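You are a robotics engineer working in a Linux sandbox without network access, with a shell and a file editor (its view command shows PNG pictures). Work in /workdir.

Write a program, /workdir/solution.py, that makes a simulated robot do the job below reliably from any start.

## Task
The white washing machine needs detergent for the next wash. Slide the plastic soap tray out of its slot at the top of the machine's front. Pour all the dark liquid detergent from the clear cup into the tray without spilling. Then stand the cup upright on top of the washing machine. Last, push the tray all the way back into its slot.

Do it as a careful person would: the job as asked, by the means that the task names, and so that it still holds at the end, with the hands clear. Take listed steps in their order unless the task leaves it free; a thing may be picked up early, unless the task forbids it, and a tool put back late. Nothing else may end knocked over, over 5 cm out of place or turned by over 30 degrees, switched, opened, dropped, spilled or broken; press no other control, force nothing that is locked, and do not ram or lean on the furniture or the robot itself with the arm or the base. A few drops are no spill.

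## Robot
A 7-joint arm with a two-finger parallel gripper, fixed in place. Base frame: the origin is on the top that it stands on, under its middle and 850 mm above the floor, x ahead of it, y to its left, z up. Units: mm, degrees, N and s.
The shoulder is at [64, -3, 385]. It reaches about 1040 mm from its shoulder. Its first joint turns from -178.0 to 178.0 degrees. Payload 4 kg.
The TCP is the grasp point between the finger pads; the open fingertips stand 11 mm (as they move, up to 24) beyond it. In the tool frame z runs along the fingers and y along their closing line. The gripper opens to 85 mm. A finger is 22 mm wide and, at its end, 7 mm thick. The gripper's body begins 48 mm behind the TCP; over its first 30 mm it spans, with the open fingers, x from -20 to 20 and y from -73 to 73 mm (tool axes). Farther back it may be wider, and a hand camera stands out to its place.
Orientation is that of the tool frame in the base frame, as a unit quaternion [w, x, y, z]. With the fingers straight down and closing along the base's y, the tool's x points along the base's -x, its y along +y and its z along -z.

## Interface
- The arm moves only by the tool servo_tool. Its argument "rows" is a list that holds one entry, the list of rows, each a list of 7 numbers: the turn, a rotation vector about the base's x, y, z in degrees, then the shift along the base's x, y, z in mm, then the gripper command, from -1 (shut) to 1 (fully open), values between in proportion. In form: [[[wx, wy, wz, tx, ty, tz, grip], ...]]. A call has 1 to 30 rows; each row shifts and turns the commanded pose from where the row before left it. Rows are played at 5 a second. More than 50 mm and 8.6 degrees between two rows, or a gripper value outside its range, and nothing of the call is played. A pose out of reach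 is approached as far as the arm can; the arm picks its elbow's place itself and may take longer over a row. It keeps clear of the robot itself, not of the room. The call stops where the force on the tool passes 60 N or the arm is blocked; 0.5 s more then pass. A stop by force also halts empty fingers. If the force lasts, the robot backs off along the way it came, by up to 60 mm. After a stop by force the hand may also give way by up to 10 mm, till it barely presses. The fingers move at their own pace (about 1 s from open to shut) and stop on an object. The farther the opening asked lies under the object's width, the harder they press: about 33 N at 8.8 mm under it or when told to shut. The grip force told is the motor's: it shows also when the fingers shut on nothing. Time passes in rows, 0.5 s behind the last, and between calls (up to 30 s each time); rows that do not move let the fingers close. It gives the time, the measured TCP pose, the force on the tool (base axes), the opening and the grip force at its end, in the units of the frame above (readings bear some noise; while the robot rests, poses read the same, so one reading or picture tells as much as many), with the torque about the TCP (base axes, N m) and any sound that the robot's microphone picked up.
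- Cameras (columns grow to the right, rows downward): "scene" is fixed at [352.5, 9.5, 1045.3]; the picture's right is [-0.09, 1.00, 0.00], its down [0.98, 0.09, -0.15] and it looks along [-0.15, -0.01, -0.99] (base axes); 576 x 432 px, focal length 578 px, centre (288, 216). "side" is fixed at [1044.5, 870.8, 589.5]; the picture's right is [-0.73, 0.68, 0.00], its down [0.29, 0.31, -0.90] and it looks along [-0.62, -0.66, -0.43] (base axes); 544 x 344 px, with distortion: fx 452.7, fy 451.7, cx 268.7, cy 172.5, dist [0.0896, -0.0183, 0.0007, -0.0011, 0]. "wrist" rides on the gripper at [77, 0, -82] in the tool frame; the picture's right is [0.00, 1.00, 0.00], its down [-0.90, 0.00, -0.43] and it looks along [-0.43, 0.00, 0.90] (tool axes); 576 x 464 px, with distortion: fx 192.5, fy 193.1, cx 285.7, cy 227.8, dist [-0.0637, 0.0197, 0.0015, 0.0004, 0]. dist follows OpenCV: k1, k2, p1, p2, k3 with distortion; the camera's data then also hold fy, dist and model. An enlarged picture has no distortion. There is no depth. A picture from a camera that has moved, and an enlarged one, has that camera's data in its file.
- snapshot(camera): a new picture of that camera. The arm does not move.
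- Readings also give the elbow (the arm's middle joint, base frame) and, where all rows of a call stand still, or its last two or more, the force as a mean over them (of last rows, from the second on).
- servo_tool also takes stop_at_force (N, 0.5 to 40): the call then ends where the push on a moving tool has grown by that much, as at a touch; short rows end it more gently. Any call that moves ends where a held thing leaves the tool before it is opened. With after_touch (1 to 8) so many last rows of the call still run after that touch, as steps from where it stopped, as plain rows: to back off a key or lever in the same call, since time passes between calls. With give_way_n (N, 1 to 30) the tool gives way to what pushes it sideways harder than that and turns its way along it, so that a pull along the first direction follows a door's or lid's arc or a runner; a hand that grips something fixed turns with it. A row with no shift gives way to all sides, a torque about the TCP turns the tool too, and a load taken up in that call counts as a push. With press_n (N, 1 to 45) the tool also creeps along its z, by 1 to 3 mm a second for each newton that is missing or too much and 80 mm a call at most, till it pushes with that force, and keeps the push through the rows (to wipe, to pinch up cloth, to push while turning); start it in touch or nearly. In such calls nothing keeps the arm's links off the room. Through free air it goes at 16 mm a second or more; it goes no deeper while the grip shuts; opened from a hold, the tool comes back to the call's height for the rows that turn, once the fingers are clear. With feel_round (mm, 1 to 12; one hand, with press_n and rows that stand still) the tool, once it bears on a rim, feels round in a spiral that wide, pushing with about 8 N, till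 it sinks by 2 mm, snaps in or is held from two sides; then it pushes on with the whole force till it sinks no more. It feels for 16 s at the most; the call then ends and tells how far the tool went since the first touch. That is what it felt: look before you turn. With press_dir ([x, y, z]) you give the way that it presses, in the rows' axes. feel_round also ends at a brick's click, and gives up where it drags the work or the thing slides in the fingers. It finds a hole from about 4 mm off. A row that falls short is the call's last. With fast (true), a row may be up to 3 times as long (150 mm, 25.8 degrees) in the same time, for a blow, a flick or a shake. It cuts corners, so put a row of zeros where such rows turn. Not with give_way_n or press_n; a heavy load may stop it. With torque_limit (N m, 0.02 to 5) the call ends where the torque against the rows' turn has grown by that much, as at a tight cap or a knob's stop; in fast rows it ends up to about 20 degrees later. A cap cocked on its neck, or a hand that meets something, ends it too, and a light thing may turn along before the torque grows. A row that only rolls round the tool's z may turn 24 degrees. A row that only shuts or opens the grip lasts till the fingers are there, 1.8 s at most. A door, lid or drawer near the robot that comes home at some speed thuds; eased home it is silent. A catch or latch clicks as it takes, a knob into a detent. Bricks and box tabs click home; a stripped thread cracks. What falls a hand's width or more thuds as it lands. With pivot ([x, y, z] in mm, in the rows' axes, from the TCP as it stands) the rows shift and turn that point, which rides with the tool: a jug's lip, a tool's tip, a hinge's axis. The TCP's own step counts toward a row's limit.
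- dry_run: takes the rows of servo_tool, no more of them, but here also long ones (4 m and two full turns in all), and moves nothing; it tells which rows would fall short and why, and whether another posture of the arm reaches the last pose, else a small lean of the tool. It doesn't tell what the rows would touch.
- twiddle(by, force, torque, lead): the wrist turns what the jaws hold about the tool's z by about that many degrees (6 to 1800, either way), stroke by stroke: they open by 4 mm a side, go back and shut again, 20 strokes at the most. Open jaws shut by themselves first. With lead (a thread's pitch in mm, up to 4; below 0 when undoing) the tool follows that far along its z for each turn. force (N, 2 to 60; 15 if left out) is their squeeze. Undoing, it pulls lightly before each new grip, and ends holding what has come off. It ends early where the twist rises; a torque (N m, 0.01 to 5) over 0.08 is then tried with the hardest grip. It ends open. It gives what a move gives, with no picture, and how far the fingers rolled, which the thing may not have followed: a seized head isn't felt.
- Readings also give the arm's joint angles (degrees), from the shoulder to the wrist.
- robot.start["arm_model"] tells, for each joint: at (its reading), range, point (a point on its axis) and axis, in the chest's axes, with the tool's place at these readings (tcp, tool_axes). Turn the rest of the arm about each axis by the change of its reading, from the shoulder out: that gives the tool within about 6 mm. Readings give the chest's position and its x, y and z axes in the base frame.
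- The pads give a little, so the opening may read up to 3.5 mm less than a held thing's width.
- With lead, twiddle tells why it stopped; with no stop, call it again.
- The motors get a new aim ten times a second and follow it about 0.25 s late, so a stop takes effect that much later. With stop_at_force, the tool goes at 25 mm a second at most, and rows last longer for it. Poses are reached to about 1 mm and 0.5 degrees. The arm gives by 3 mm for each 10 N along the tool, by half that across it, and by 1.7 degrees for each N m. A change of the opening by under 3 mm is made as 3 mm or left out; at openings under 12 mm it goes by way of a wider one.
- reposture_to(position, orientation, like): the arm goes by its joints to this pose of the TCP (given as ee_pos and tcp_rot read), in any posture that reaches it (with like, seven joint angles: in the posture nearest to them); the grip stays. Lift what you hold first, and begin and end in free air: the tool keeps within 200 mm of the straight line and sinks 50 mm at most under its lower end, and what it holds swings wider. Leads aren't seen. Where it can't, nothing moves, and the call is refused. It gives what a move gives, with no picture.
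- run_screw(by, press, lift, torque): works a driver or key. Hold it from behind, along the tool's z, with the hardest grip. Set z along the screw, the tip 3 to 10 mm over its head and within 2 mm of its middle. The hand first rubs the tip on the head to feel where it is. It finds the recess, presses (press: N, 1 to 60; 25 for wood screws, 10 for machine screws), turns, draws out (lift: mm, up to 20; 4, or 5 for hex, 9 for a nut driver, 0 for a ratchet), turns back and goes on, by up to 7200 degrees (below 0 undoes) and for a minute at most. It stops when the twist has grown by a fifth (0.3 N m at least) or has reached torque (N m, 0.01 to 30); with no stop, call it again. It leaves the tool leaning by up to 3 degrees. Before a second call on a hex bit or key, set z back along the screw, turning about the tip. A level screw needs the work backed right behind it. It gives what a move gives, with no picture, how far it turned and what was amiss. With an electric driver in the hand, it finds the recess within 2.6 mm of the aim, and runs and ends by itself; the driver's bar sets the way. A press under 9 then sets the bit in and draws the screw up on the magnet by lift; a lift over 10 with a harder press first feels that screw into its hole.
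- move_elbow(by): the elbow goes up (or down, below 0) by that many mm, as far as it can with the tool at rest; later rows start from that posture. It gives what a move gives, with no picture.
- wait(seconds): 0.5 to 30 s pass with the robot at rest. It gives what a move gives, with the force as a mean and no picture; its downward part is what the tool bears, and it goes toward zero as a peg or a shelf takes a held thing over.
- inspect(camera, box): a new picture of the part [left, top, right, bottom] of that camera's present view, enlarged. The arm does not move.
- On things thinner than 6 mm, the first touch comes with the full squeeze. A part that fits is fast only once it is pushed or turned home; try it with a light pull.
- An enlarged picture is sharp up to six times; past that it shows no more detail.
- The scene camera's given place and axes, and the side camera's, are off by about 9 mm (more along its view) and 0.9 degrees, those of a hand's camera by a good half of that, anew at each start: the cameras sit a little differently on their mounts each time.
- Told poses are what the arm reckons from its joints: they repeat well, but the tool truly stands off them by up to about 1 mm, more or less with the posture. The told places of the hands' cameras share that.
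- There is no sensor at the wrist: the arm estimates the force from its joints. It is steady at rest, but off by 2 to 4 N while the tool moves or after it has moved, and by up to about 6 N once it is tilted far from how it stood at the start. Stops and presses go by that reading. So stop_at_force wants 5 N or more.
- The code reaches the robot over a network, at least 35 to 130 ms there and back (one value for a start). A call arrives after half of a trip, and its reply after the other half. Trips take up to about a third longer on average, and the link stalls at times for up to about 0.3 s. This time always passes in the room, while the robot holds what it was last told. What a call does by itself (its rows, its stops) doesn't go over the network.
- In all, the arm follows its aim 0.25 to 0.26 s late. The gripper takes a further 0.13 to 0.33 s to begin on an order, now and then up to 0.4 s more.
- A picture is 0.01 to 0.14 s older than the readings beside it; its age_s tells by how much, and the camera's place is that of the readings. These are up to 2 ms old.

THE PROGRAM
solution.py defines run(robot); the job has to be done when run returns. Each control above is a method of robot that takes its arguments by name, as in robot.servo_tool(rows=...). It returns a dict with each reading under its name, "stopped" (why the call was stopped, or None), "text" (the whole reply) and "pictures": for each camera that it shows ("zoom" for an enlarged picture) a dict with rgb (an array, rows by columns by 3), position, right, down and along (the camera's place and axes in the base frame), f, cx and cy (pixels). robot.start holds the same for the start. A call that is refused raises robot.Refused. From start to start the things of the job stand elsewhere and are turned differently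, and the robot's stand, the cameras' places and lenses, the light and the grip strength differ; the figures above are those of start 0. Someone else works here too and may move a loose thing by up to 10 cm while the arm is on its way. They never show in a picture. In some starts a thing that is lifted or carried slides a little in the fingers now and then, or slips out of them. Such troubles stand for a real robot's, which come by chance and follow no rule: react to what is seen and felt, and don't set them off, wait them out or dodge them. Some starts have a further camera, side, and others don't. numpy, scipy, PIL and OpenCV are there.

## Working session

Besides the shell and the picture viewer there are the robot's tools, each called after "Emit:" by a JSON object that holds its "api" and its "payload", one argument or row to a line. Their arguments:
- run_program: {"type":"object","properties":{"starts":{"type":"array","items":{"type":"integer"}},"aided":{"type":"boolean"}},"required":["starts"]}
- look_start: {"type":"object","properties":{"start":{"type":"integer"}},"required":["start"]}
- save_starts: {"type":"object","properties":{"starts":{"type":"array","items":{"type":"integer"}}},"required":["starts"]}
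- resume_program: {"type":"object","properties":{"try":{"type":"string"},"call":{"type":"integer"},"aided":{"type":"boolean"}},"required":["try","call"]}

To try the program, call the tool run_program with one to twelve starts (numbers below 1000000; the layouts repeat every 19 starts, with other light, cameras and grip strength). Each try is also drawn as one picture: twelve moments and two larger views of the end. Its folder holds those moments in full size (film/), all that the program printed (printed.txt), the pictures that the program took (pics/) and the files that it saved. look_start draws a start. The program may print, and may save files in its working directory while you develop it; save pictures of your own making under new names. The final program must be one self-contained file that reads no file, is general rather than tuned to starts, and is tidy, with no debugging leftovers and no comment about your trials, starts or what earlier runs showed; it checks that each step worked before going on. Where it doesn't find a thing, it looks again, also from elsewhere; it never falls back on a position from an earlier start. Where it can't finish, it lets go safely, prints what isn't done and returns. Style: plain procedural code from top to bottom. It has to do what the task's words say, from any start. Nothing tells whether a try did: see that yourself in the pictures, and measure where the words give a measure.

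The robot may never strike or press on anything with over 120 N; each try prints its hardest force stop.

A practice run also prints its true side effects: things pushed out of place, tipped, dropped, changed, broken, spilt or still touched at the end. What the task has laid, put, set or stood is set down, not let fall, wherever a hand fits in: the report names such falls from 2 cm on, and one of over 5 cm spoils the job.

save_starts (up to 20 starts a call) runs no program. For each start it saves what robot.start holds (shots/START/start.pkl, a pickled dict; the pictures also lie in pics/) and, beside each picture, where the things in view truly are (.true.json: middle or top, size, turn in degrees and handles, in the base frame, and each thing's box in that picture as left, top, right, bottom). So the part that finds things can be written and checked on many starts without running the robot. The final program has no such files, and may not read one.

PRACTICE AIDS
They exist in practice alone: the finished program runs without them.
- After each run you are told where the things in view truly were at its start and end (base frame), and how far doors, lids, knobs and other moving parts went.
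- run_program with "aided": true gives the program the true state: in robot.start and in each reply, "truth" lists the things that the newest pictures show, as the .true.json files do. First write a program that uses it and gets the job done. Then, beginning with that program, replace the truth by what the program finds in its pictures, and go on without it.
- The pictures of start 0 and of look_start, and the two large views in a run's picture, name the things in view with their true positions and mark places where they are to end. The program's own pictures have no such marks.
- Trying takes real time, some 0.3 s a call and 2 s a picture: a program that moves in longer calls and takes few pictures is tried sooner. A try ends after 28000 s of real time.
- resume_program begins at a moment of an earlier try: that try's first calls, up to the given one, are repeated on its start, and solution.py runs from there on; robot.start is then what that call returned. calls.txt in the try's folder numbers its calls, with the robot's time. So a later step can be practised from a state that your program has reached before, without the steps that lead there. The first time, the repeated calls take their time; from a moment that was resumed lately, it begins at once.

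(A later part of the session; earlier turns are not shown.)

```bash
cd /workdir && cat src/a_head.py src/b_plan.py
```

```text
"""Open the washer's soap tray, pour the cup of detergent into it, stand the cup on the washer, shut the tray.

Units are mm, degrees and N. The washer's frame has its origin in the middle of the white top, x to the right
as seen from the front, y to the back and z up. A pose is a position and a rotation matrix in the base frame,
and a path is an array of positions with an array of rotations.
"""
from itertools import product

import numpy as np
from scipy import ndimage
from scipy.spatial.transform import Rotation

EAST, NORTH, UP = np.eye(3)
RED, GREEN, BLUE = range(3)

# The washer and its tray (washer's frame, tray shut).
TOP_X, TOP_Y = 300.0, 275.0
TOP_FRONT, FACE_Y = -279.0, -281.0
PANEL_X, PANEL_TOP, PANEL_BACK = (-295.0, -85.0), -24.0, -261.0
HANDLE_X, HANDLE_Y, HANDLE_Z = (-250.0, -130.0), -307.0, (-106.0, -81.0)
TRAY_X, TRAY_TOP, TRAY_FLOOR = (-277.0, -101.0), -42.0, -110.0
MAIN_COMPARTMENT_X = -232.0
TRAVEL = 200.0
PULLS = (75.0, 66.0, 25.0)  # how far the pinched handle is drawn out, as the arm's reach allows
STEEPEST_PINCH = 34.0       # any steeper, and the lower finger misses the handle

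# The top and what shows round it from above: x range, y range, brightness and warmth beside those of the top.
SURROUNDINGS = [((-270, 270), (-245, 245), 1.0, 0.0),
                ((-650, -350), (-245, 245), 0.6, -0.03),    # dryer
                ((350, 650), (-245, 245), 0.77, 0.09),      # counter
                ((-300, 300), (-600, -380), 0.73, 0.02),    # floor
                ((-300, 300), (380, 600), 0.97, 0.01)]      # wall

# The cup.
CUP_HEIGHT, CUP_FOOT, CUP_RIM, CUP_WALL = 95.0, 31.5, 39.0, 1.8
GRIP_HEIGHT = 74.0
RIDE = 35.0             # how far a slip can push the tapered cup up in the fingers
STAND_OFF = 110.0
CARRY_HEIGHT = 30.0
POUR_TILTS = np.linspace(0, 122, 17)
CLUTTER_HEIGHT = 33.0

# The hand.
FULL_OPENING = 85.2
HAND_BODY = [(0, 0, -72, 30), (0, 0, -115, 40), (0, 0, -155, 40), (0, 0, -200, 40), (0, 0, -250, 43),
             (-38, 0, -92, 24), (-38, 0, -116, 24), (80, 0, -98, 24), (58, 30, -150, 28), (58, -30, -150, 28)]
# Edges of an open finger as the wrist camera sees them: from, to, direction to the brighter side.
FINGER_EDGES = [((6, 42.7, 11), (-7, 42.7, 11), (0, -1, 0)), ((-11, 42.7, 6), (-11, 42.7, -24), (0, -1, 0)),
                ((11, 44.7, 5), (11, 44.7, -24), (0, 1, 0)), ((7.5, 43.2, 11), (7.5, 45, 11), (0, 0, 1.5)),
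                ((11, 45.5, -26), (11, 49, -26), (0, 0, 1.5))]

# Boxes to keep out of: lowest corner, highest corner, rounding.
ROOM = [(-TOP_X, FACE_Y, -900, TOP_X, 300, 0, 0),       # washer
        (-30, -305, -98, 20, FACE_Y, -48, 0),           # its dial
        (-950, -300, -900, -318, 300, 0, 0),            # dryer
        (-660, -330, -105, -590, -300, -40, 0),         # its dial
        (-950, -400, -900, TOP_X, FACE_Y, -180, 0),     # the doors of both
        (-2000, 300, -900, 2000, 900, 2000, 0),         # wall
        (-2000, 150, 400, 250, 300, 2000, 0),           # towel rail
        (315, -400, -900, 2000, 300, 70, 0),            # counter
        (420, -400, 0, 2000, 300, 350, 0),              # what stands on it
        (-2000, -2000, -900, -1050, 300, 2000, 0)]      # what stands beside the dryer
THINGS_ON_TOP = (-TOP_X, -TOP_Y, 0, TOP_X, TOP_Y, CUP_HEIGHT + 5, 0)
STAND = [(-105, -135, 0, 125, 215, 100, 0),             # plate (base frame)
         (-57, 172, 100, -57, 172, 850, 32),            # mast
         (-30, 165, 870, -30, 165, 870, 90),            # its head
         (60, 0, 100, 60, 0, 385, 60)]                  # the arm's own column
MAST_BEARING = 125.0    # the first joint can't swing the arm past the mast


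# ---------------------------------------------------------------- geometry

def unit(v):
    v = np.asarray(v, float)
    return v / np.linalg.norm(v, axis=-1, keepdims=True)


def turn(axis, degrees):
    return Rotation.from_rotvec(np.radians(degrees)[..., None] * unit(axis)).as_matrix()


def tool_axes(along, camera_side):
    """The tool's rotation with its fingers along `along` and its camera towards `camera_side`."""
    z = unit(along)
    y = unit(np.cross(z, camera_side))
    return np.column_stack([np.cross(y, z), y, z])


def heading(azimuth, pitch):
    """The unit vector that points at `azimuth` from the x axis and `pitch` below the level."""
    azimuth, pitch = np.radians([azimuth, pitch])
    return np.array([np.cos(azimuth) * np.cos(pitch), np.sin(azimuth) * np.cos(pitch), -np.sin(pitch)])


def azimuth_of(v):
    return np.degrees(np.arctan2(v[..., 1], v[..., 0]))


def wrapped(degrees):
    return (degrees + 180) % 360 - 180


def to_base(washer, points):
    return washer["origin"] + np.asarray(points, float) @ washer["axes"].T


def to_washer(washer, points):
    return (np.asarray(points, float) - washer["origin"]) @ washer["axes"]


def washer_at(x, y, yaw):
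    return {"origin": np.array([x, y, 0.0]), "axes": turn(UP, yaw), "yaw": yaw}


def polyline(corners, rotation, steps):
    """The path through `corners` at a fixed rotation, with `steps` steps to each leg."""
    legs = [np.linspace(a, b, steps + 1)[1:] for a, b in zip(corners, corners[1:])]
    positions = np.vstack([corners[0], *legs])
    return positions, np.tile(rotation, (len(positions), 1, 1))


def cup_radius(height):
    return CUP_FOOT + (CUP_RIM - CUP_FOOT) * height / CUP_HEIGHT


def fingertip_reach(opening):
    return 24 - 13 * (opening / FULL_OPENING) ** 2.6


# ---------------------------------------------------------------- arm model and planning

def arm_model(start):
    model, chest = start["arm_model"], np.array(start["chest position"])
    axes = unit(model["axis"])
    points = np.array(model["point"] + [model["tcp"]]) + chest
    return {"foot": points[0], "links": np.diff(points, axis=0), "axes": axes,
            "skew": np.array([np.cross(np.eye(3), axis) for axis in axes]), "at": np.array(model["at"]),
            "tool": Rotation.from_matrix(np.array(model["tool_axes"]).T).as_matrix(),
            "range": np.array(model["range"])}


def forward(arm, joints):
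    """For rows of joint angles: the joints' points with the TCP last, the joints' axes, the tool's rotation."""
    angles = np.radians(joints - arm["at"])[..., None, None]
    rotation = np.tile(np.eye(3), (len(joints), 1, 1))
    points, axes = [np.tile(arm["foot"], (len(joints), 1))], []
    for j, skew in enumerate(arm["skew"]):
        axes.append(rotation @ arm["axes"][j])
        rotation = rotation @ (np.eye(3) + np.sin(angles[:, j]) * skew + (1 - np.cos(angles[:, j])) * (skew @ skew))
        points.append(points[-1] + rotation @ arm["links"][j])
    return np.stack(points, 1), np.stack(axes, 1), rotation @ arm["tool"]


def inverse(arm, joints, positions, rotations, rounds):
    """Least joint motion to the poses, as the arm's own servo takes it. Gives the joints and the miss in mm."""
    lever = 300.0
    for _ in range(rounds):
        points, axes, tool = forward(arm, joints)
        twist = Rotation.from_matrix(rotations @ tool.transpose(0, 2, 1)).as_rotvec()
        error = np.hstack([(positions - points[:, 7]) / lever, twist])
        jacobian = np.concatenate([np.cross(axes, points[:, 7:] - points[:, :7]) / lever, axes], 2)
        damped = jacobian.transpose(0, 2, 1) @ jacobian + 1e-3 * np.eye(6)
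        step = np.degrees((jacobian @ np.linalg.solve(damped, error[..., None]))[..., 0])
        joints = joints + step * 30 / np.maximum(30, np.abs(step).max(1, keepdims=True))
    return joints, np.linalg.norm(error, axis=1) * lever


def hand_spheres(opening, fingers=True):
    """Spheres (x, y, z, radius) in the tool's frame that cover the hand."""
    half, tip = opening / 2, fingertip_reach(opening)
    side = [(half + 16, tip - 56, 21), (44 + 0.13 * opening, -64 - 0.2 * opening, 21)]
    if fingers:
        side += [(half + 4, tip - 9, 12), (half + 6, tip - 28, 13)]
    return np.array(HAND_BODY + [(0, sign * y, z, r) for y, z, r in side for sign in (1, -1)], float)


def cup_spheres(held):
    """Spheres in the tool's frame that cover the cup, for its foot and axes in that frame."""
    around = turn(UP, np.arange(0, 360, 45.0))[:, :, 0]
    rings = [around * (cup_radius(z) - 6) + z * UP for z in (6, CUP_HEIGHT / 2, CUP_HEIGHT - 6)]
    centres = held["foot"] + np.vstack(rings) @ held["axes"].T
    return np.column_stack([centres, np.full(len(centres), 8.0)])


def tray_boxes(out):
    return [(PANEL_X[0], FACE_Y - out, -116, PANEL_X[1], PANEL_BACK - out, PANEL_TOP, 0),
            (TRAY_X[0], PANEL_BACK - out, -116, TRAY_X[1], 0, TRAY_TOP, 0),
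            (HANDLE_X[0], HANDLE_Y - out, HANDLE_Z[0], HANDLE_X[1], FACE_Y - out, HANDLE_Z[1], 0)]


def box_gap(centres, radii, boxes):
    gap = np.full(len(centres), np.inf)
    x, y, z = np.ascontiguousarray(centres.transpose(2, 0, 1), np.float32)
    for x0, y0, z0, x1, y1, z1, rounding in boxes:
        squared = (x - x.clip(x0, x1)) ** 2 + (y - y.clip(y0, y1)) ** 2 + (z - z.clip(z0, z1)) ** 2
        gap = np.minimum(gap, (np.sqrt(squared) - radii).min(1) - rounding)
    return gap


def clearance(job, joints, spheres, boxes):
    """For rows of joint angles: the least gap from the arm and the hand's spheres to the room and `boxes`."""
    points, _, tool = forward(job["arm"], joints)
    shoulder, elbow, wrist = points[:, 1:2], points[:, 3:4], points[:, 5:6]
    share = np.linspace(0, 1, 6)[1:, None]
    hand = points[:, 7:] + spheres[:, :3] @ tool.transpose(0, 2, 1)
    centres = np.concatenate([shoulder + share * (elbow - shoulder), elbow + share * (wrist - elbow), hand], 1)
    radii = np.concatenate([[60, 55, 55, 60, 68, 58, 52, 48, 50, 55], spheres[:, 3]])
    return np.min([box_gap(to_washer(job["washer"], centres), radii, ROOM + boxes),
                   box_gap(centres, radii, STAND[:-1]),
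                   box_gap(centres[:, 5:], radii[5:], STAND[-1:])], 0)


def rate(job, joints, positions, rotations, spheres, boxes):
    """Play paths on the model from the given joints. Gives the joints at their ends and a cost for each,
    which grows near obstacles, joint limits and singular postures and is infinite where a path can't be done."""
    arm, count, length = job["arm"], *positions.shape[:2]
    track = np.repeat(joints[:, None], length + 1, 1)
    alive = np.arange(count)
    for k in range(length):
        if len(alive):
            before = track[alive, k]
            after, miss = inverse(arm, before, positions[alive, k], rotations[alive, k], 3)
            track[alive, k + 1] = after
            inside = (after > arm["range"][:, 0] + 5) & (after < arm["range"][:, 1] - 5)
            alive = alive[(miss < 2) & inside.all(1) & (np.abs(after - before).max(1) < 25)]
    cost = np.full(count, np.inf)
    if len(alive):
        used = track[alive, 1:]
        gap = clearance(job, used.reshape(-1, 7), spheres, boxes).reshape(len(alive), length).min(1)
        free = np.minimum(used - arm["range"][:, 0], arm["range"][:, 1] - used).min((1, 2))
        stretch = used[:, :, 3].min(1)
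        jump = np.abs(np.diff(track[alive], axis=1)).max((1, 2))
        cost[alive] = np.where(gap > 4, 0, np.inf) + (
            4 * (1 - gap / 30).clip(0) ** 2 + 4 * (1 - free / 22).clip(0) ** 2
            + 4 * (1 - stretch / 45).clip(0) ** 2 + 2 * (jump / 12 - 1).clip(0) ** 2)
    return track[:, -1], cost


def stacked(paths):
    return np.array([path[0] for path in paths]), np.array([path[1] for path in paths])


def postures(job, paths, costs, spheres, boxes):
    """Ways to do any of the paths, cheapest first: (cost, the path's index, first joints, last joints)."""
    arm, now = job["arm"], joints_now(job)
    positions, rotations = stacked(paths)
    seeds = np.array([[-0.5 * swing, 55, -swing, 80, roll, bend, 0] for swing in range(-80, 81, 20)
                      for roll, bend in ((70, 60), (-70, 60), (70, -60), (-70, -60))], float)
    index = np.repeat(np.arange(len(paths)), len(seeds))
    first = np.tile(seeds, (len(paths), 1))
    first[:, 0] += azimuth_of(positions[index, 0] - 300 * rotations[index, 0, :, 2] - arm["foot"])
    first = wrapped(inverse(arm, first, positions[index, 0], rotations[index, 0], 25)[0])
    last, cost = rate(job, first, positions[index], rotations[index], spheres, boxes)
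    cost += np.array(costs)[index] + np.abs(first - now).sum(1) / 500 + np.abs(first[:, 2]) / 120
    usable = np.isfinite(cost) & (first[:, 0] < MAST_BEARING) & (first[:, 1] > -45)
    return [(cost[i], index[i], first[i], last[i]) for i in np.argsort(cost) if usable[i]]


def route(job, goal, spheres, boxes):
    """Joint waypoints from here to `goal` that keep clear, found by growing a tree from each end. None if none."""
    ends = np.array([joints_now(job), goal])
    end_gaps = clearance(job, ends, spheres, boxes)
    low, high = job["arm"]["range"].T + np.array([[10, 10, 10, 25, 10, 10, 10], [-12] * 7])
    weights = np.array([3, 3, 2, 2, 1, 1, 0.5])
    random = np.random.default_rng(0)

    def farthest(start, end):
        track = np.linspace(start, end, 2 + int(np.abs(end - start).max() / 3))
        wanted = (end_gaps - 3 + 0.5 * np.abs(track[:, None] - ends).max(2)).min(1).clip(None, 35)
        blocked = np.flatnonzero(clearance(job, track, spheres, boxes) < wanted)
        return track[max(blocked[0] - 2, 0)] if len(blocked) else end

    trees, target = ([[ends[0]]], [[ends[1]]]), goal
    for count in range(1200):
        for tree in trees[::-1] if count % 2 else trees:
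            tips = np.array([branch[-1] for branch in tree])
            branch = tree[np.linalg.norm((tips - target) * weights, axis=1).argmin()]
            target = farthest(branch[-1], target)
            tree.append(branch + [target])
        if np.array_equal(trees[0][-1][-1], trees[1][-1][-1]):
            break
        target = (ends.mean(0) + min(15 + count / 4, 80) * random.normal(size=7)).clip(low, high)
    else:
        return None
    corners = trees[0][-1] + trees[1][-1][-2::-1]
    for _ in range(4):
        track = subdivided(corners, 12)[::-1]
        corners = [track[0]]
        while len(track) > 1:
            clear = (i for i in range(len(track) - 1, 1, -1) if np.array_equal(farthest(track[0], track[i]), track[i]))
            track = track[next(clear, 1):]
            corners.append(track[0])
    return subdivided(corners, 45)[1:]


def subdivided(corners, step):
    """The joint path through `corners` with no joint going by more than `step` from one waypoint to the next."""
    legs = [np.linspace(a, b, 1 + int(np.ceil(np.abs(b - a).max() / step)))[1:] for a, b in zip(corners, corners[1:])]
    return np.vstack([corners[0], *legs])


# ---------------------------------------------------------------- moving

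def joints_now(job):
    return np.array(job["reading"]["joint angles"])


def pose_now(job):
    w, x, y, z = job["reading"]["tcp_rot"]
    return np.array(job["reading"]["ee_pos"]), Rotation.from_quat([x, y, z, w]).as_matrix()


def play(job, rows, **options):
    """Play rows of (turn, shift) with the present grip. Tells whether they all ran."""
    grip = 2 * job["opening"] / FULL_OPENING - 1
    rows = [[float(value) for value in row] + [float(grip)] for row in rows]
    for begin in range(0, len(rows), 30):
        job["reading"] = job["robot"].servo_tool(rows=[rows[begin:begin + 30]], **options)
        if job["reading"]["stopped"]:
            job["aim"] = pose_now(job)
            return False
    return True


def follow(job, positions, rotations, step=25.0, swing=5.0, **options):
    """Lead the tool through the poses by at most `step` mm and `swing` degrees a row."""
    position, rotation = job["aim"]
    rows = []
    for next_position, next_rotation in zip(positions, rotations):
        shift = next_position - position
        twist = np.degrees(Rotation.from_matrix(next_rotation @ rotation.T).as_rotvec())
        parts = max(1, int(np.ceil(max(np.linalg.norm(shift) / step, np.linalg.norm(twist) / swing))))
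        rows += [np.concatenate([twist, shift]) / parts] * parts
        position, rotation = next_position, next_rotation
    job["aim"] = position, rotation
    return play(job, rows, **options)


def move(job, position, rotation, **options):
    return follow(job, [position], [rotation], **options)


def shift(job, by, **options):
    position, rotation = job["aim"]
    return move(job, position + by, rotation, **options)


def set_opening(job, opening):
    job["opening"] = opening
    play(job, [np.zeros(6)] * 3)
    return job["reading"]["grip_width"]


def travel(job, waypoints):
    """Take the arm through joint waypoints. Tells whether it kept to them."""
    points, _, tools = forward(job["arm"], waypoints)
    for joints, position, tool in zip(waypoints, points[:, 7], tools):
        x, y, z, w = Rotation.from_matrix(tool).as_quat().tolist()
        try:
            job["reading"] = job["robot"].reposture_to(position=position.tolist(), orientation=[w, x, y, z],
                                                       like=joints.tolist())
        except job["robot"].Refused:
            return False
        job["aim"] = pose_now(job)
        if job["reading"]["stopped"] or np.abs(joints_now(job) - joints).max() > 30:
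            return False
    return True


def go_to_best(job, ways, paths):
    """Bring the empty hand through free air to the start of the best path that it can get to. Gives that path."""
    boxes = [THINGS_ON_TOP] + tray_boxes(job["tray_out"])
    tried = []
    for _, index, goal, _ in ways:
        if len(tried) < 10 and all(np.abs(goal - other).max() > 25 for other in tried):
            tried.append(goal)
            waypoints = route(job, goal, hand_spheres(job["opening"]), boxes)
            if waypoints is not None and travel(job, waypoints):
                return paths[index]
    raise RuntimeError("the arm has no clear way to where it must work")
```

```bash
cd /workdir && cat src/c_vision.py
```

```text
# ---------------------------------------------------------------- pictures

def pixels_of(picture, points):
    """Where points of the base frame fall in the picture. Points behind the camera fall outside it."""
    offsets = np.asarray(points, float) - picture["position"]
    depth = offsets @ picture["along"]
    x, y = (offsets @ picture[axis] / depth.clip(1e-3) for axis in ("right", "down"))
    seen = (depth > 1) & (np.hypot(x, y) < 2)
    x, y = x.clip(-2, 2), y.clip(-2, 2)
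    k1, k2, p1, p2, k3 = picture.get("dist", np.zeros(5))
    r2 = x * x + y * y
    scale = 1 + r2 * (k1 + r2 * (k2 + r2 * k3))
    column = picture["cx"] + picture["f"] * (x * scale + 2 * p1 * x * y + p2 * (r2 + 2 * x * x))
    row = picture["cy"] + picture.get("fy", picture["f"]) * (y * scale + p1 * (r2 + 2 * y * y) + 2 * p2 * x * y)
    return np.where(seen, row, -9), np.where(seen, column, -9)


def sample(picture, image, points):
    """The image's values at points of the base frame, NaN where they are out of view."""
    return ndimage.map_coordinates(image, pixels_of(picture, points), order=1, cval=np.nan)


def brightness(picture, blur=0.6):
    return ndimage.gaussian_filter(picture["rgb"].mean(2, dtype=np.float32), blur) + 5


def tint(picture, channel, other):
    """The logarithm of one colour channel's ratio to another."""
    smooth = [ndimage.gaussian_filter(picture["rgb"][..., i].astype(np.float32), 0.8) + 8 for i in (channel, other)]
    return np.log(smooth[0] / smooth[1])


def contrast(bright, dark):
    """From -1 to 1: how much brighter the first is. 0 where either is out of view."""
    return np.nan_to_num(np.tanh(6 * (bright - dark) / (bright + dark)))


def patch(xs, ys, z=0.0, count=12):
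    """A grid of points over a level rectangle."""
    return np.array([(x, y, z) for x in np.linspace(*xs, count) for y in np.linspace(*ys, count)])


def outline_scores(view, cell):
    """For each cell of a view from above: how well a bright rectangle like the top shows round it."""
    half = np.round(np.array([TOP_X, TOP_Y]) / cell).astype(int)
    score = 0
    for axis in (0, 1):
        step = contrast(np.roll(view, -1, axis), np.roll(view, 1, axis))
        rise = ndimage.uniform_filter1d(step, 2 * half[1 - axis], 1 - axis)
        score = score + np.roll(rise, half[axis], axis) - np.roll(rise, -half[axis], axis)
    return score / 4


def layout_score(picture, shades, warmths, washer):
    """How well the shades and the warmth of the top and of what lies round it fit the washer's pose."""
    white, found = np.percentile(shades, 88), []
    for xs, ys, shade, warmth in SURROUNDINGS:
        values = np.array([sample(picture, image, to_base(washer, patch(xs, ys))) for image in (shades, warmths)])
        values = values[:, values[0] > 0.35 * white]
        level, colour = np.median(values, 1) if values.shape[1] > 20 else (np.nan, np.nan)
        found.append((np.log(level / white / shade), 3 * (colour - warmth)))
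    misfits = [abs(found[0][0]), *np.abs(np.subtract(found[1:], found[0])).sum(1)]
    return np.nansum(0.2 - np.clip(misfits, 0, 0.55))


def washer_guesses(pictures):
    """Poses of the washer that fit the pictures, as (score, washer), best first."""
    cell, yaws = 12.0, np.arange(0, 180, 2)
    span = np.arange(-110, 111) * cell
    plane = np.stack(np.meshgrid(span, span, [0.0], indexing="ij"), -1)[:, :, 0]
    views = [(picture, brightness(picture), tint(picture, RED, BLUE)) for picture in pictures]
    scores = np.zeros((len(yaws), len(span), len(span)))
    for picture, image, _ in views:
        found = np.array([outline_scores(sample(picture, image, plane @ turn(UP, yaw).T), cell) for yaw in yaws])
        scores += (found + 3 * ndimage.maximum_filter(found, (1, 3, 3))) / 4
    peaks = np.argwhere(scores == ndimage.maximum_filter(scores, (5, 7, 7)))
    guesses = []
    for k, i, j in peaks[np.argsort(-scores[tuple(peaks.T)])[:60]]:
        for yaw in (yaws[k], yaws[k] + 180):
            washer = washer_at(*(turn(UP, yaws[k]) @ plane[i, j])[:2], yaw)
            layout = sum(layout_score(*view, washer) for view in views)
            guesses.append((scores[k, i, j] + 0.3 * layout, washer))
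    return sorted(guesses, key=lambda guess: -guess[0])


def edge(start, end, bright_side, count=12):
    """Points along a straight edge, each with the direction to its brighter side."""
    return np.stack([np.linspace(start, end, count), np.tile(bright_side, (count, 1))], 1)


def edge_score(picture, image, points, sides, reach):
    """From -1 to 1: how well edges show at the points, looking `reach` mm to either side."""
    return contrast(*(sample(picture, image, points + sign * reach * sides) for sign in (1, -1))).mean(-1)


def best_fit(score, spans, steps):
    """The values within plus or minus `spans` with the best score, by ever finer grids. Also gives that score.
    `score` takes rows of values and how far apart the first of them lie."""
    grid = np.array(list(product(np.linspace(-1, 1, steps), repeat=len(spans)))) * spans
    best, spacing = 0, 2 * spans[0] / (steps - 1)
    while True:
        scores = score(best + grid, spacing)
        best = best + grid[scores.argmax()]
        if spacing < 0.3:
            return best, scores.max()
        grid, spacing = grid / 4, spacing / 4


def camera_offset(picture, position, tool):
    """How far the wrist camera sits off its told place, in the tool's frame, from the look of the open fingers."""
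    right = np.vstack([edge(*line, count=6) for line in FINGER_EDGES])
    edges = np.vstack([right, right * [1, -1, 1]])
    image = brightness(picture)

    def score(offsets, spacing):
        points = position + (edges[:, 0] - offsets[:, None]) @ tool.T
        return edge_score(picture, image, points, edges[:, 1] @ tool.T, 0.5 + 0.5 * spacing)
    return best_fit(score, (21, 18, 26), 29)


def fit_washer(picture, washer):
    """The washer's pose near the given one at which the edges of its top show best, and how well they do."""
    (left, right), z = HANDLE_X, HANDLE_Z[1]
    edges = np.vstack([edge((-TOP_X, -265, 0), (-TOP_X, 60, 0), EAST, 24),
                       edge((-290, TOP_FRONT, 0), (200, TOP_FRONT, 0), NORTH, 30),
                       edge((left + 5, HANDLE_Y, z), (right - 5, HANDLE_Y, z), NORTH, 14),
                       edge((left, HANDLE_Y + 3, z), (left, FACE_Y - 10, z), EAST, 3),
                       edge((right, HANDLE_Y + 3, z), (right, FACE_Y - 10, z), -EAST, 3)])
    image, corner = brightness(picture), np.array([-200, -200, 0])

    def score(changes, spacing):
        points = (edges[:, 0] - corner) @ turn(UP, -changes[:, 2]) + corner + changes[:, None] * [1, 1, 0]
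        return edge_score(picture, image, to_base(washer, points), edges[:, 1] @ washer["axes"].T, 1.5 + 0.5 * spacing)
    change, quality = best_fit(score, (60, 60, 5), 25)
    middle = to_base(washer, corner + change * [1, 1, 0] - turn(UP, change[2]) @ corner)
    return washer_at(*middle[:2], washer["yaw"] + change[2]), quality


def fit_tray(picture, washer):
    """How far the tray stands out, by the edges of its handle and its front, and how well these show."""
    (left, right), z = HANDLE_X, HANDLE_Z[1]
    panel_left, panel_right = PANEL_X[0] + 5, PANEL_X[1] - 5
    edges = np.vstack([edge((left + 5, HANDLE_Y, z), (right - 5, HANDLE_Y, z), NORTH, 16),
                       edge((left, HANDLE_Y + 3, z), (left, FACE_Y - 10, z), EAST, 4),
                       edge((right, HANDLE_Y + 3, z), (right, FACE_Y - 10, z), -EAST, 4),
                       edge((panel_left, FACE_Y, PANEL_TOP), (left - 15, FACE_Y, PANEL_TOP), NORTH, 4),
                       edge((right + 15, FACE_Y, PANEL_TOP), (panel_right, FACE_Y, PANEL_TOP), NORTH, 4),
                       edge((panel_left, PANEL_BACK, PANEL_TOP), (panel_right, PANEL_BACK, PANEL_TOP), -NORTH, 12)])
    outs = np.arange(-8, TRAVEL + 12, 0.5)
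    points = to_base(washer, edges[:, 0] - outs[:, None, None] * NORTH)
    scores = edge_score(picture, brightness(picture), points, edges[:, 1] @ washer["axes"].T, 2.5)
    return outs[scores.argmax()], scores.max()


def balanced(picture, washer):
    """The picture's colours, scaled so that the washer's top is 1 in each."""
    rgb = ndimage.gaussian_filter(picture["rgb"].astype(np.float32), (0.6, 0.6, 0))
    points = to_base(washer, patch((-280, 280), (-255, 255), count=40))
    top = np.column_stack([sample(picture, rgb[..., i], points) for i in range(3)])
    top = top[top.mean(1) > 0.7 * np.percentile(rgb, 90)]
    return rgb / (np.median(top, 0) if len(top) > 20 else np.percentile(rgb, 90, (0, 1)))


def blobs_on_top(picture, washer, mask, height):
    """The mask's patches as they lie on a level above the washer's top: for each, its points in the washer's frame."""
    cell = 3.0
    grid = np.stack(np.meshgrid(np.arange(-TOP_X - 40, TOP_X + 40, cell), np.arange(-TOP_Y - 40, TOP_Y + 40, cell),
                                [height], indexing="ij"), -1)[:, :, 0]
    found = sample(picture, mask.astype(np.float32), to_base(washer, grid)) > 0.5
    labels, count = ndimage.label(ndimage.binary_opening(found, iterations=2))
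    blobs = [grid[labels == i + 1] for i in range(count)]
    return [blob for blob in blobs
            if len(blob) * cell ** 2 > 600 and (abs(blob.mean(0)[:2]) < (TOP_X, TOP_Y + 10)).all()]


def liquid_outline(picture, feet, levels):
    """For upright cups filled to `levels`: points round the liquid as the camera sees it, and the ways outward."""
    outward = turn(UP, np.arange(0, 360, 7.5))[:, :, 0]
    eye = picture["position"] - feet
    facing = eye @ outward.T > cup_radius(eye[:, 2:]) - CUP_WALL
    heights = np.where(facing, CUP_WALL, levels[:, None])[..., None]
    return feet[:, None] + outward * (cup_radius(heights) - CUP_WALL) + heights * UP, outward


def liquid_mask(colours, least=1.08):
    """Where balanced colours are dark and blue, with at least `least` times more blue than red or green."""
    red, green, blue = colours.transpose(2, 0, 1)
    return (blue > least * np.maximum(red, green) + 0.015) & (green < 0.6)


def cup_in(picture, washer):
    """The foot of the upright cup whose dark liquid shows best on the top, or None."""
    colours = balanced(picture, washer)
    liquid = liquid_mask(colours)
    image = (1.6 * colours[..., GREEN] - 0.6 * colours[..., BLUE]).clip(0.35, 0.9) + 0.2
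    cup, best = None, 0.45
    for blob in blobs_on_top(picture, washer, liquid, 15):
        middle = to_base(washer, blob.mean(0) * [1, 1, 0])
        pixel = np.linalg.norm(picture["position"] - middle) / picture["f"]

        def score(changes, spacing):
            points, outward = liquid_outline(picture, middle + changes * [1, 1, 0], 35 + changes[:, 2])
            return edge_score(picture, image, points, outward, 1.3 * pixel + 0.5 * spacing)
        change, quality = best_fit(score, (44, 44, 22), 23)
        foot = middle + change * [1, 1, 0]
        surface = sample(picture, liquid * 1.0, foot + patch((-18, 18), (-18, 18), 25 + change[2]))
        if quality > best and np.nan_to_num(surface).mean() > 0.35:
            cup, best = foot, quality
    return cup


def clutter_in(picture, washer, margin):
    """Boxes round the coloured things on the top other than the liquid, such as a sponge."""
    red, green, blue = balanced(picture, washer).transpose(2, 0, 1)
    coloured = (np.maximum(red, green) > 1.25 * blue + 0.03) & (np.abs(green - red) > 0.05)
    blobs = blobs_on_top(picture, washer, coloured, CLUTTER_HEIGHT / 2)
    return [(*(blob.min(0)[:2] - margin), 0, *(blob.max(0)[:2] + margin), CLUTTER_HEIGHT, 0) for blob in blobs]


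def wall_outline(picture, feet):
    """For upright cups: points round the part of the wall that faces the camera, and the ways outward."""
    arc, line = np.linspace(-0.8, 0.8, 9), np.linspace(10, CUP_HEIGHT - 10, 7)
    shares = np.concatenate([arc, arc, np.repeat([-1, 1], len(line))])
    heights = np.concatenate([np.repeat([0, CUP_HEIGHT], len(arc)), line, line])[:, None]
    eye = picture["position"] - feet
    spread = np.degrees(np.arccos((cup_radius(eye[:, 2]) / np.hypot(*eye.T[:2])).clip(-1, 1)))
    angles = np.radians(azimuth_of(eye)[:, None] + spread[:, None] * shares)[..., None]
    outward = np.cos(angles) * EAST + np.sin(angles) * NORTH
    points = feet[:, None] + outward * cup_radius(heights) + heights * UP
    return points, np.where(heights == 0, -UP, np.where(heights == CUP_HEIGHT, UP, outward))


def empty_cup_in(picture, washer, expected):
    """The foot of the upright clear cup on the top, by the faint shade of its wall, or None.
    Less of a sign will do at the place where it is expected."""
    shade = balanced(picture, washer).mean(2)
    image = np.where(shade > 0.55, shade ** 5, np.nan)
    feet = to_base(washer, patch((20 - TOP_X, TOP_X - 20), (20 - TOP_Y, TOP_Y - 20), count=180))
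    scores = edge_score(picture, image, *wall_outline(picture, feet), 5)
    scores += 0.18 * (np.linalg.norm(feet - expected, axis=1) < 15)
    return feet[scores.argmax()] if scores.max() > 0.68 else None


def blueness(picture, washer, points):
    """How much of the blue, beside the top's, is missing from the red where the points show."""
    red, _, blue = balanced(picture, washer).transpose(2, 0, 1)
    return np.median(np.nan_to_num(sample(picture, 1 - red / blue.clip(0.01), points)))
```

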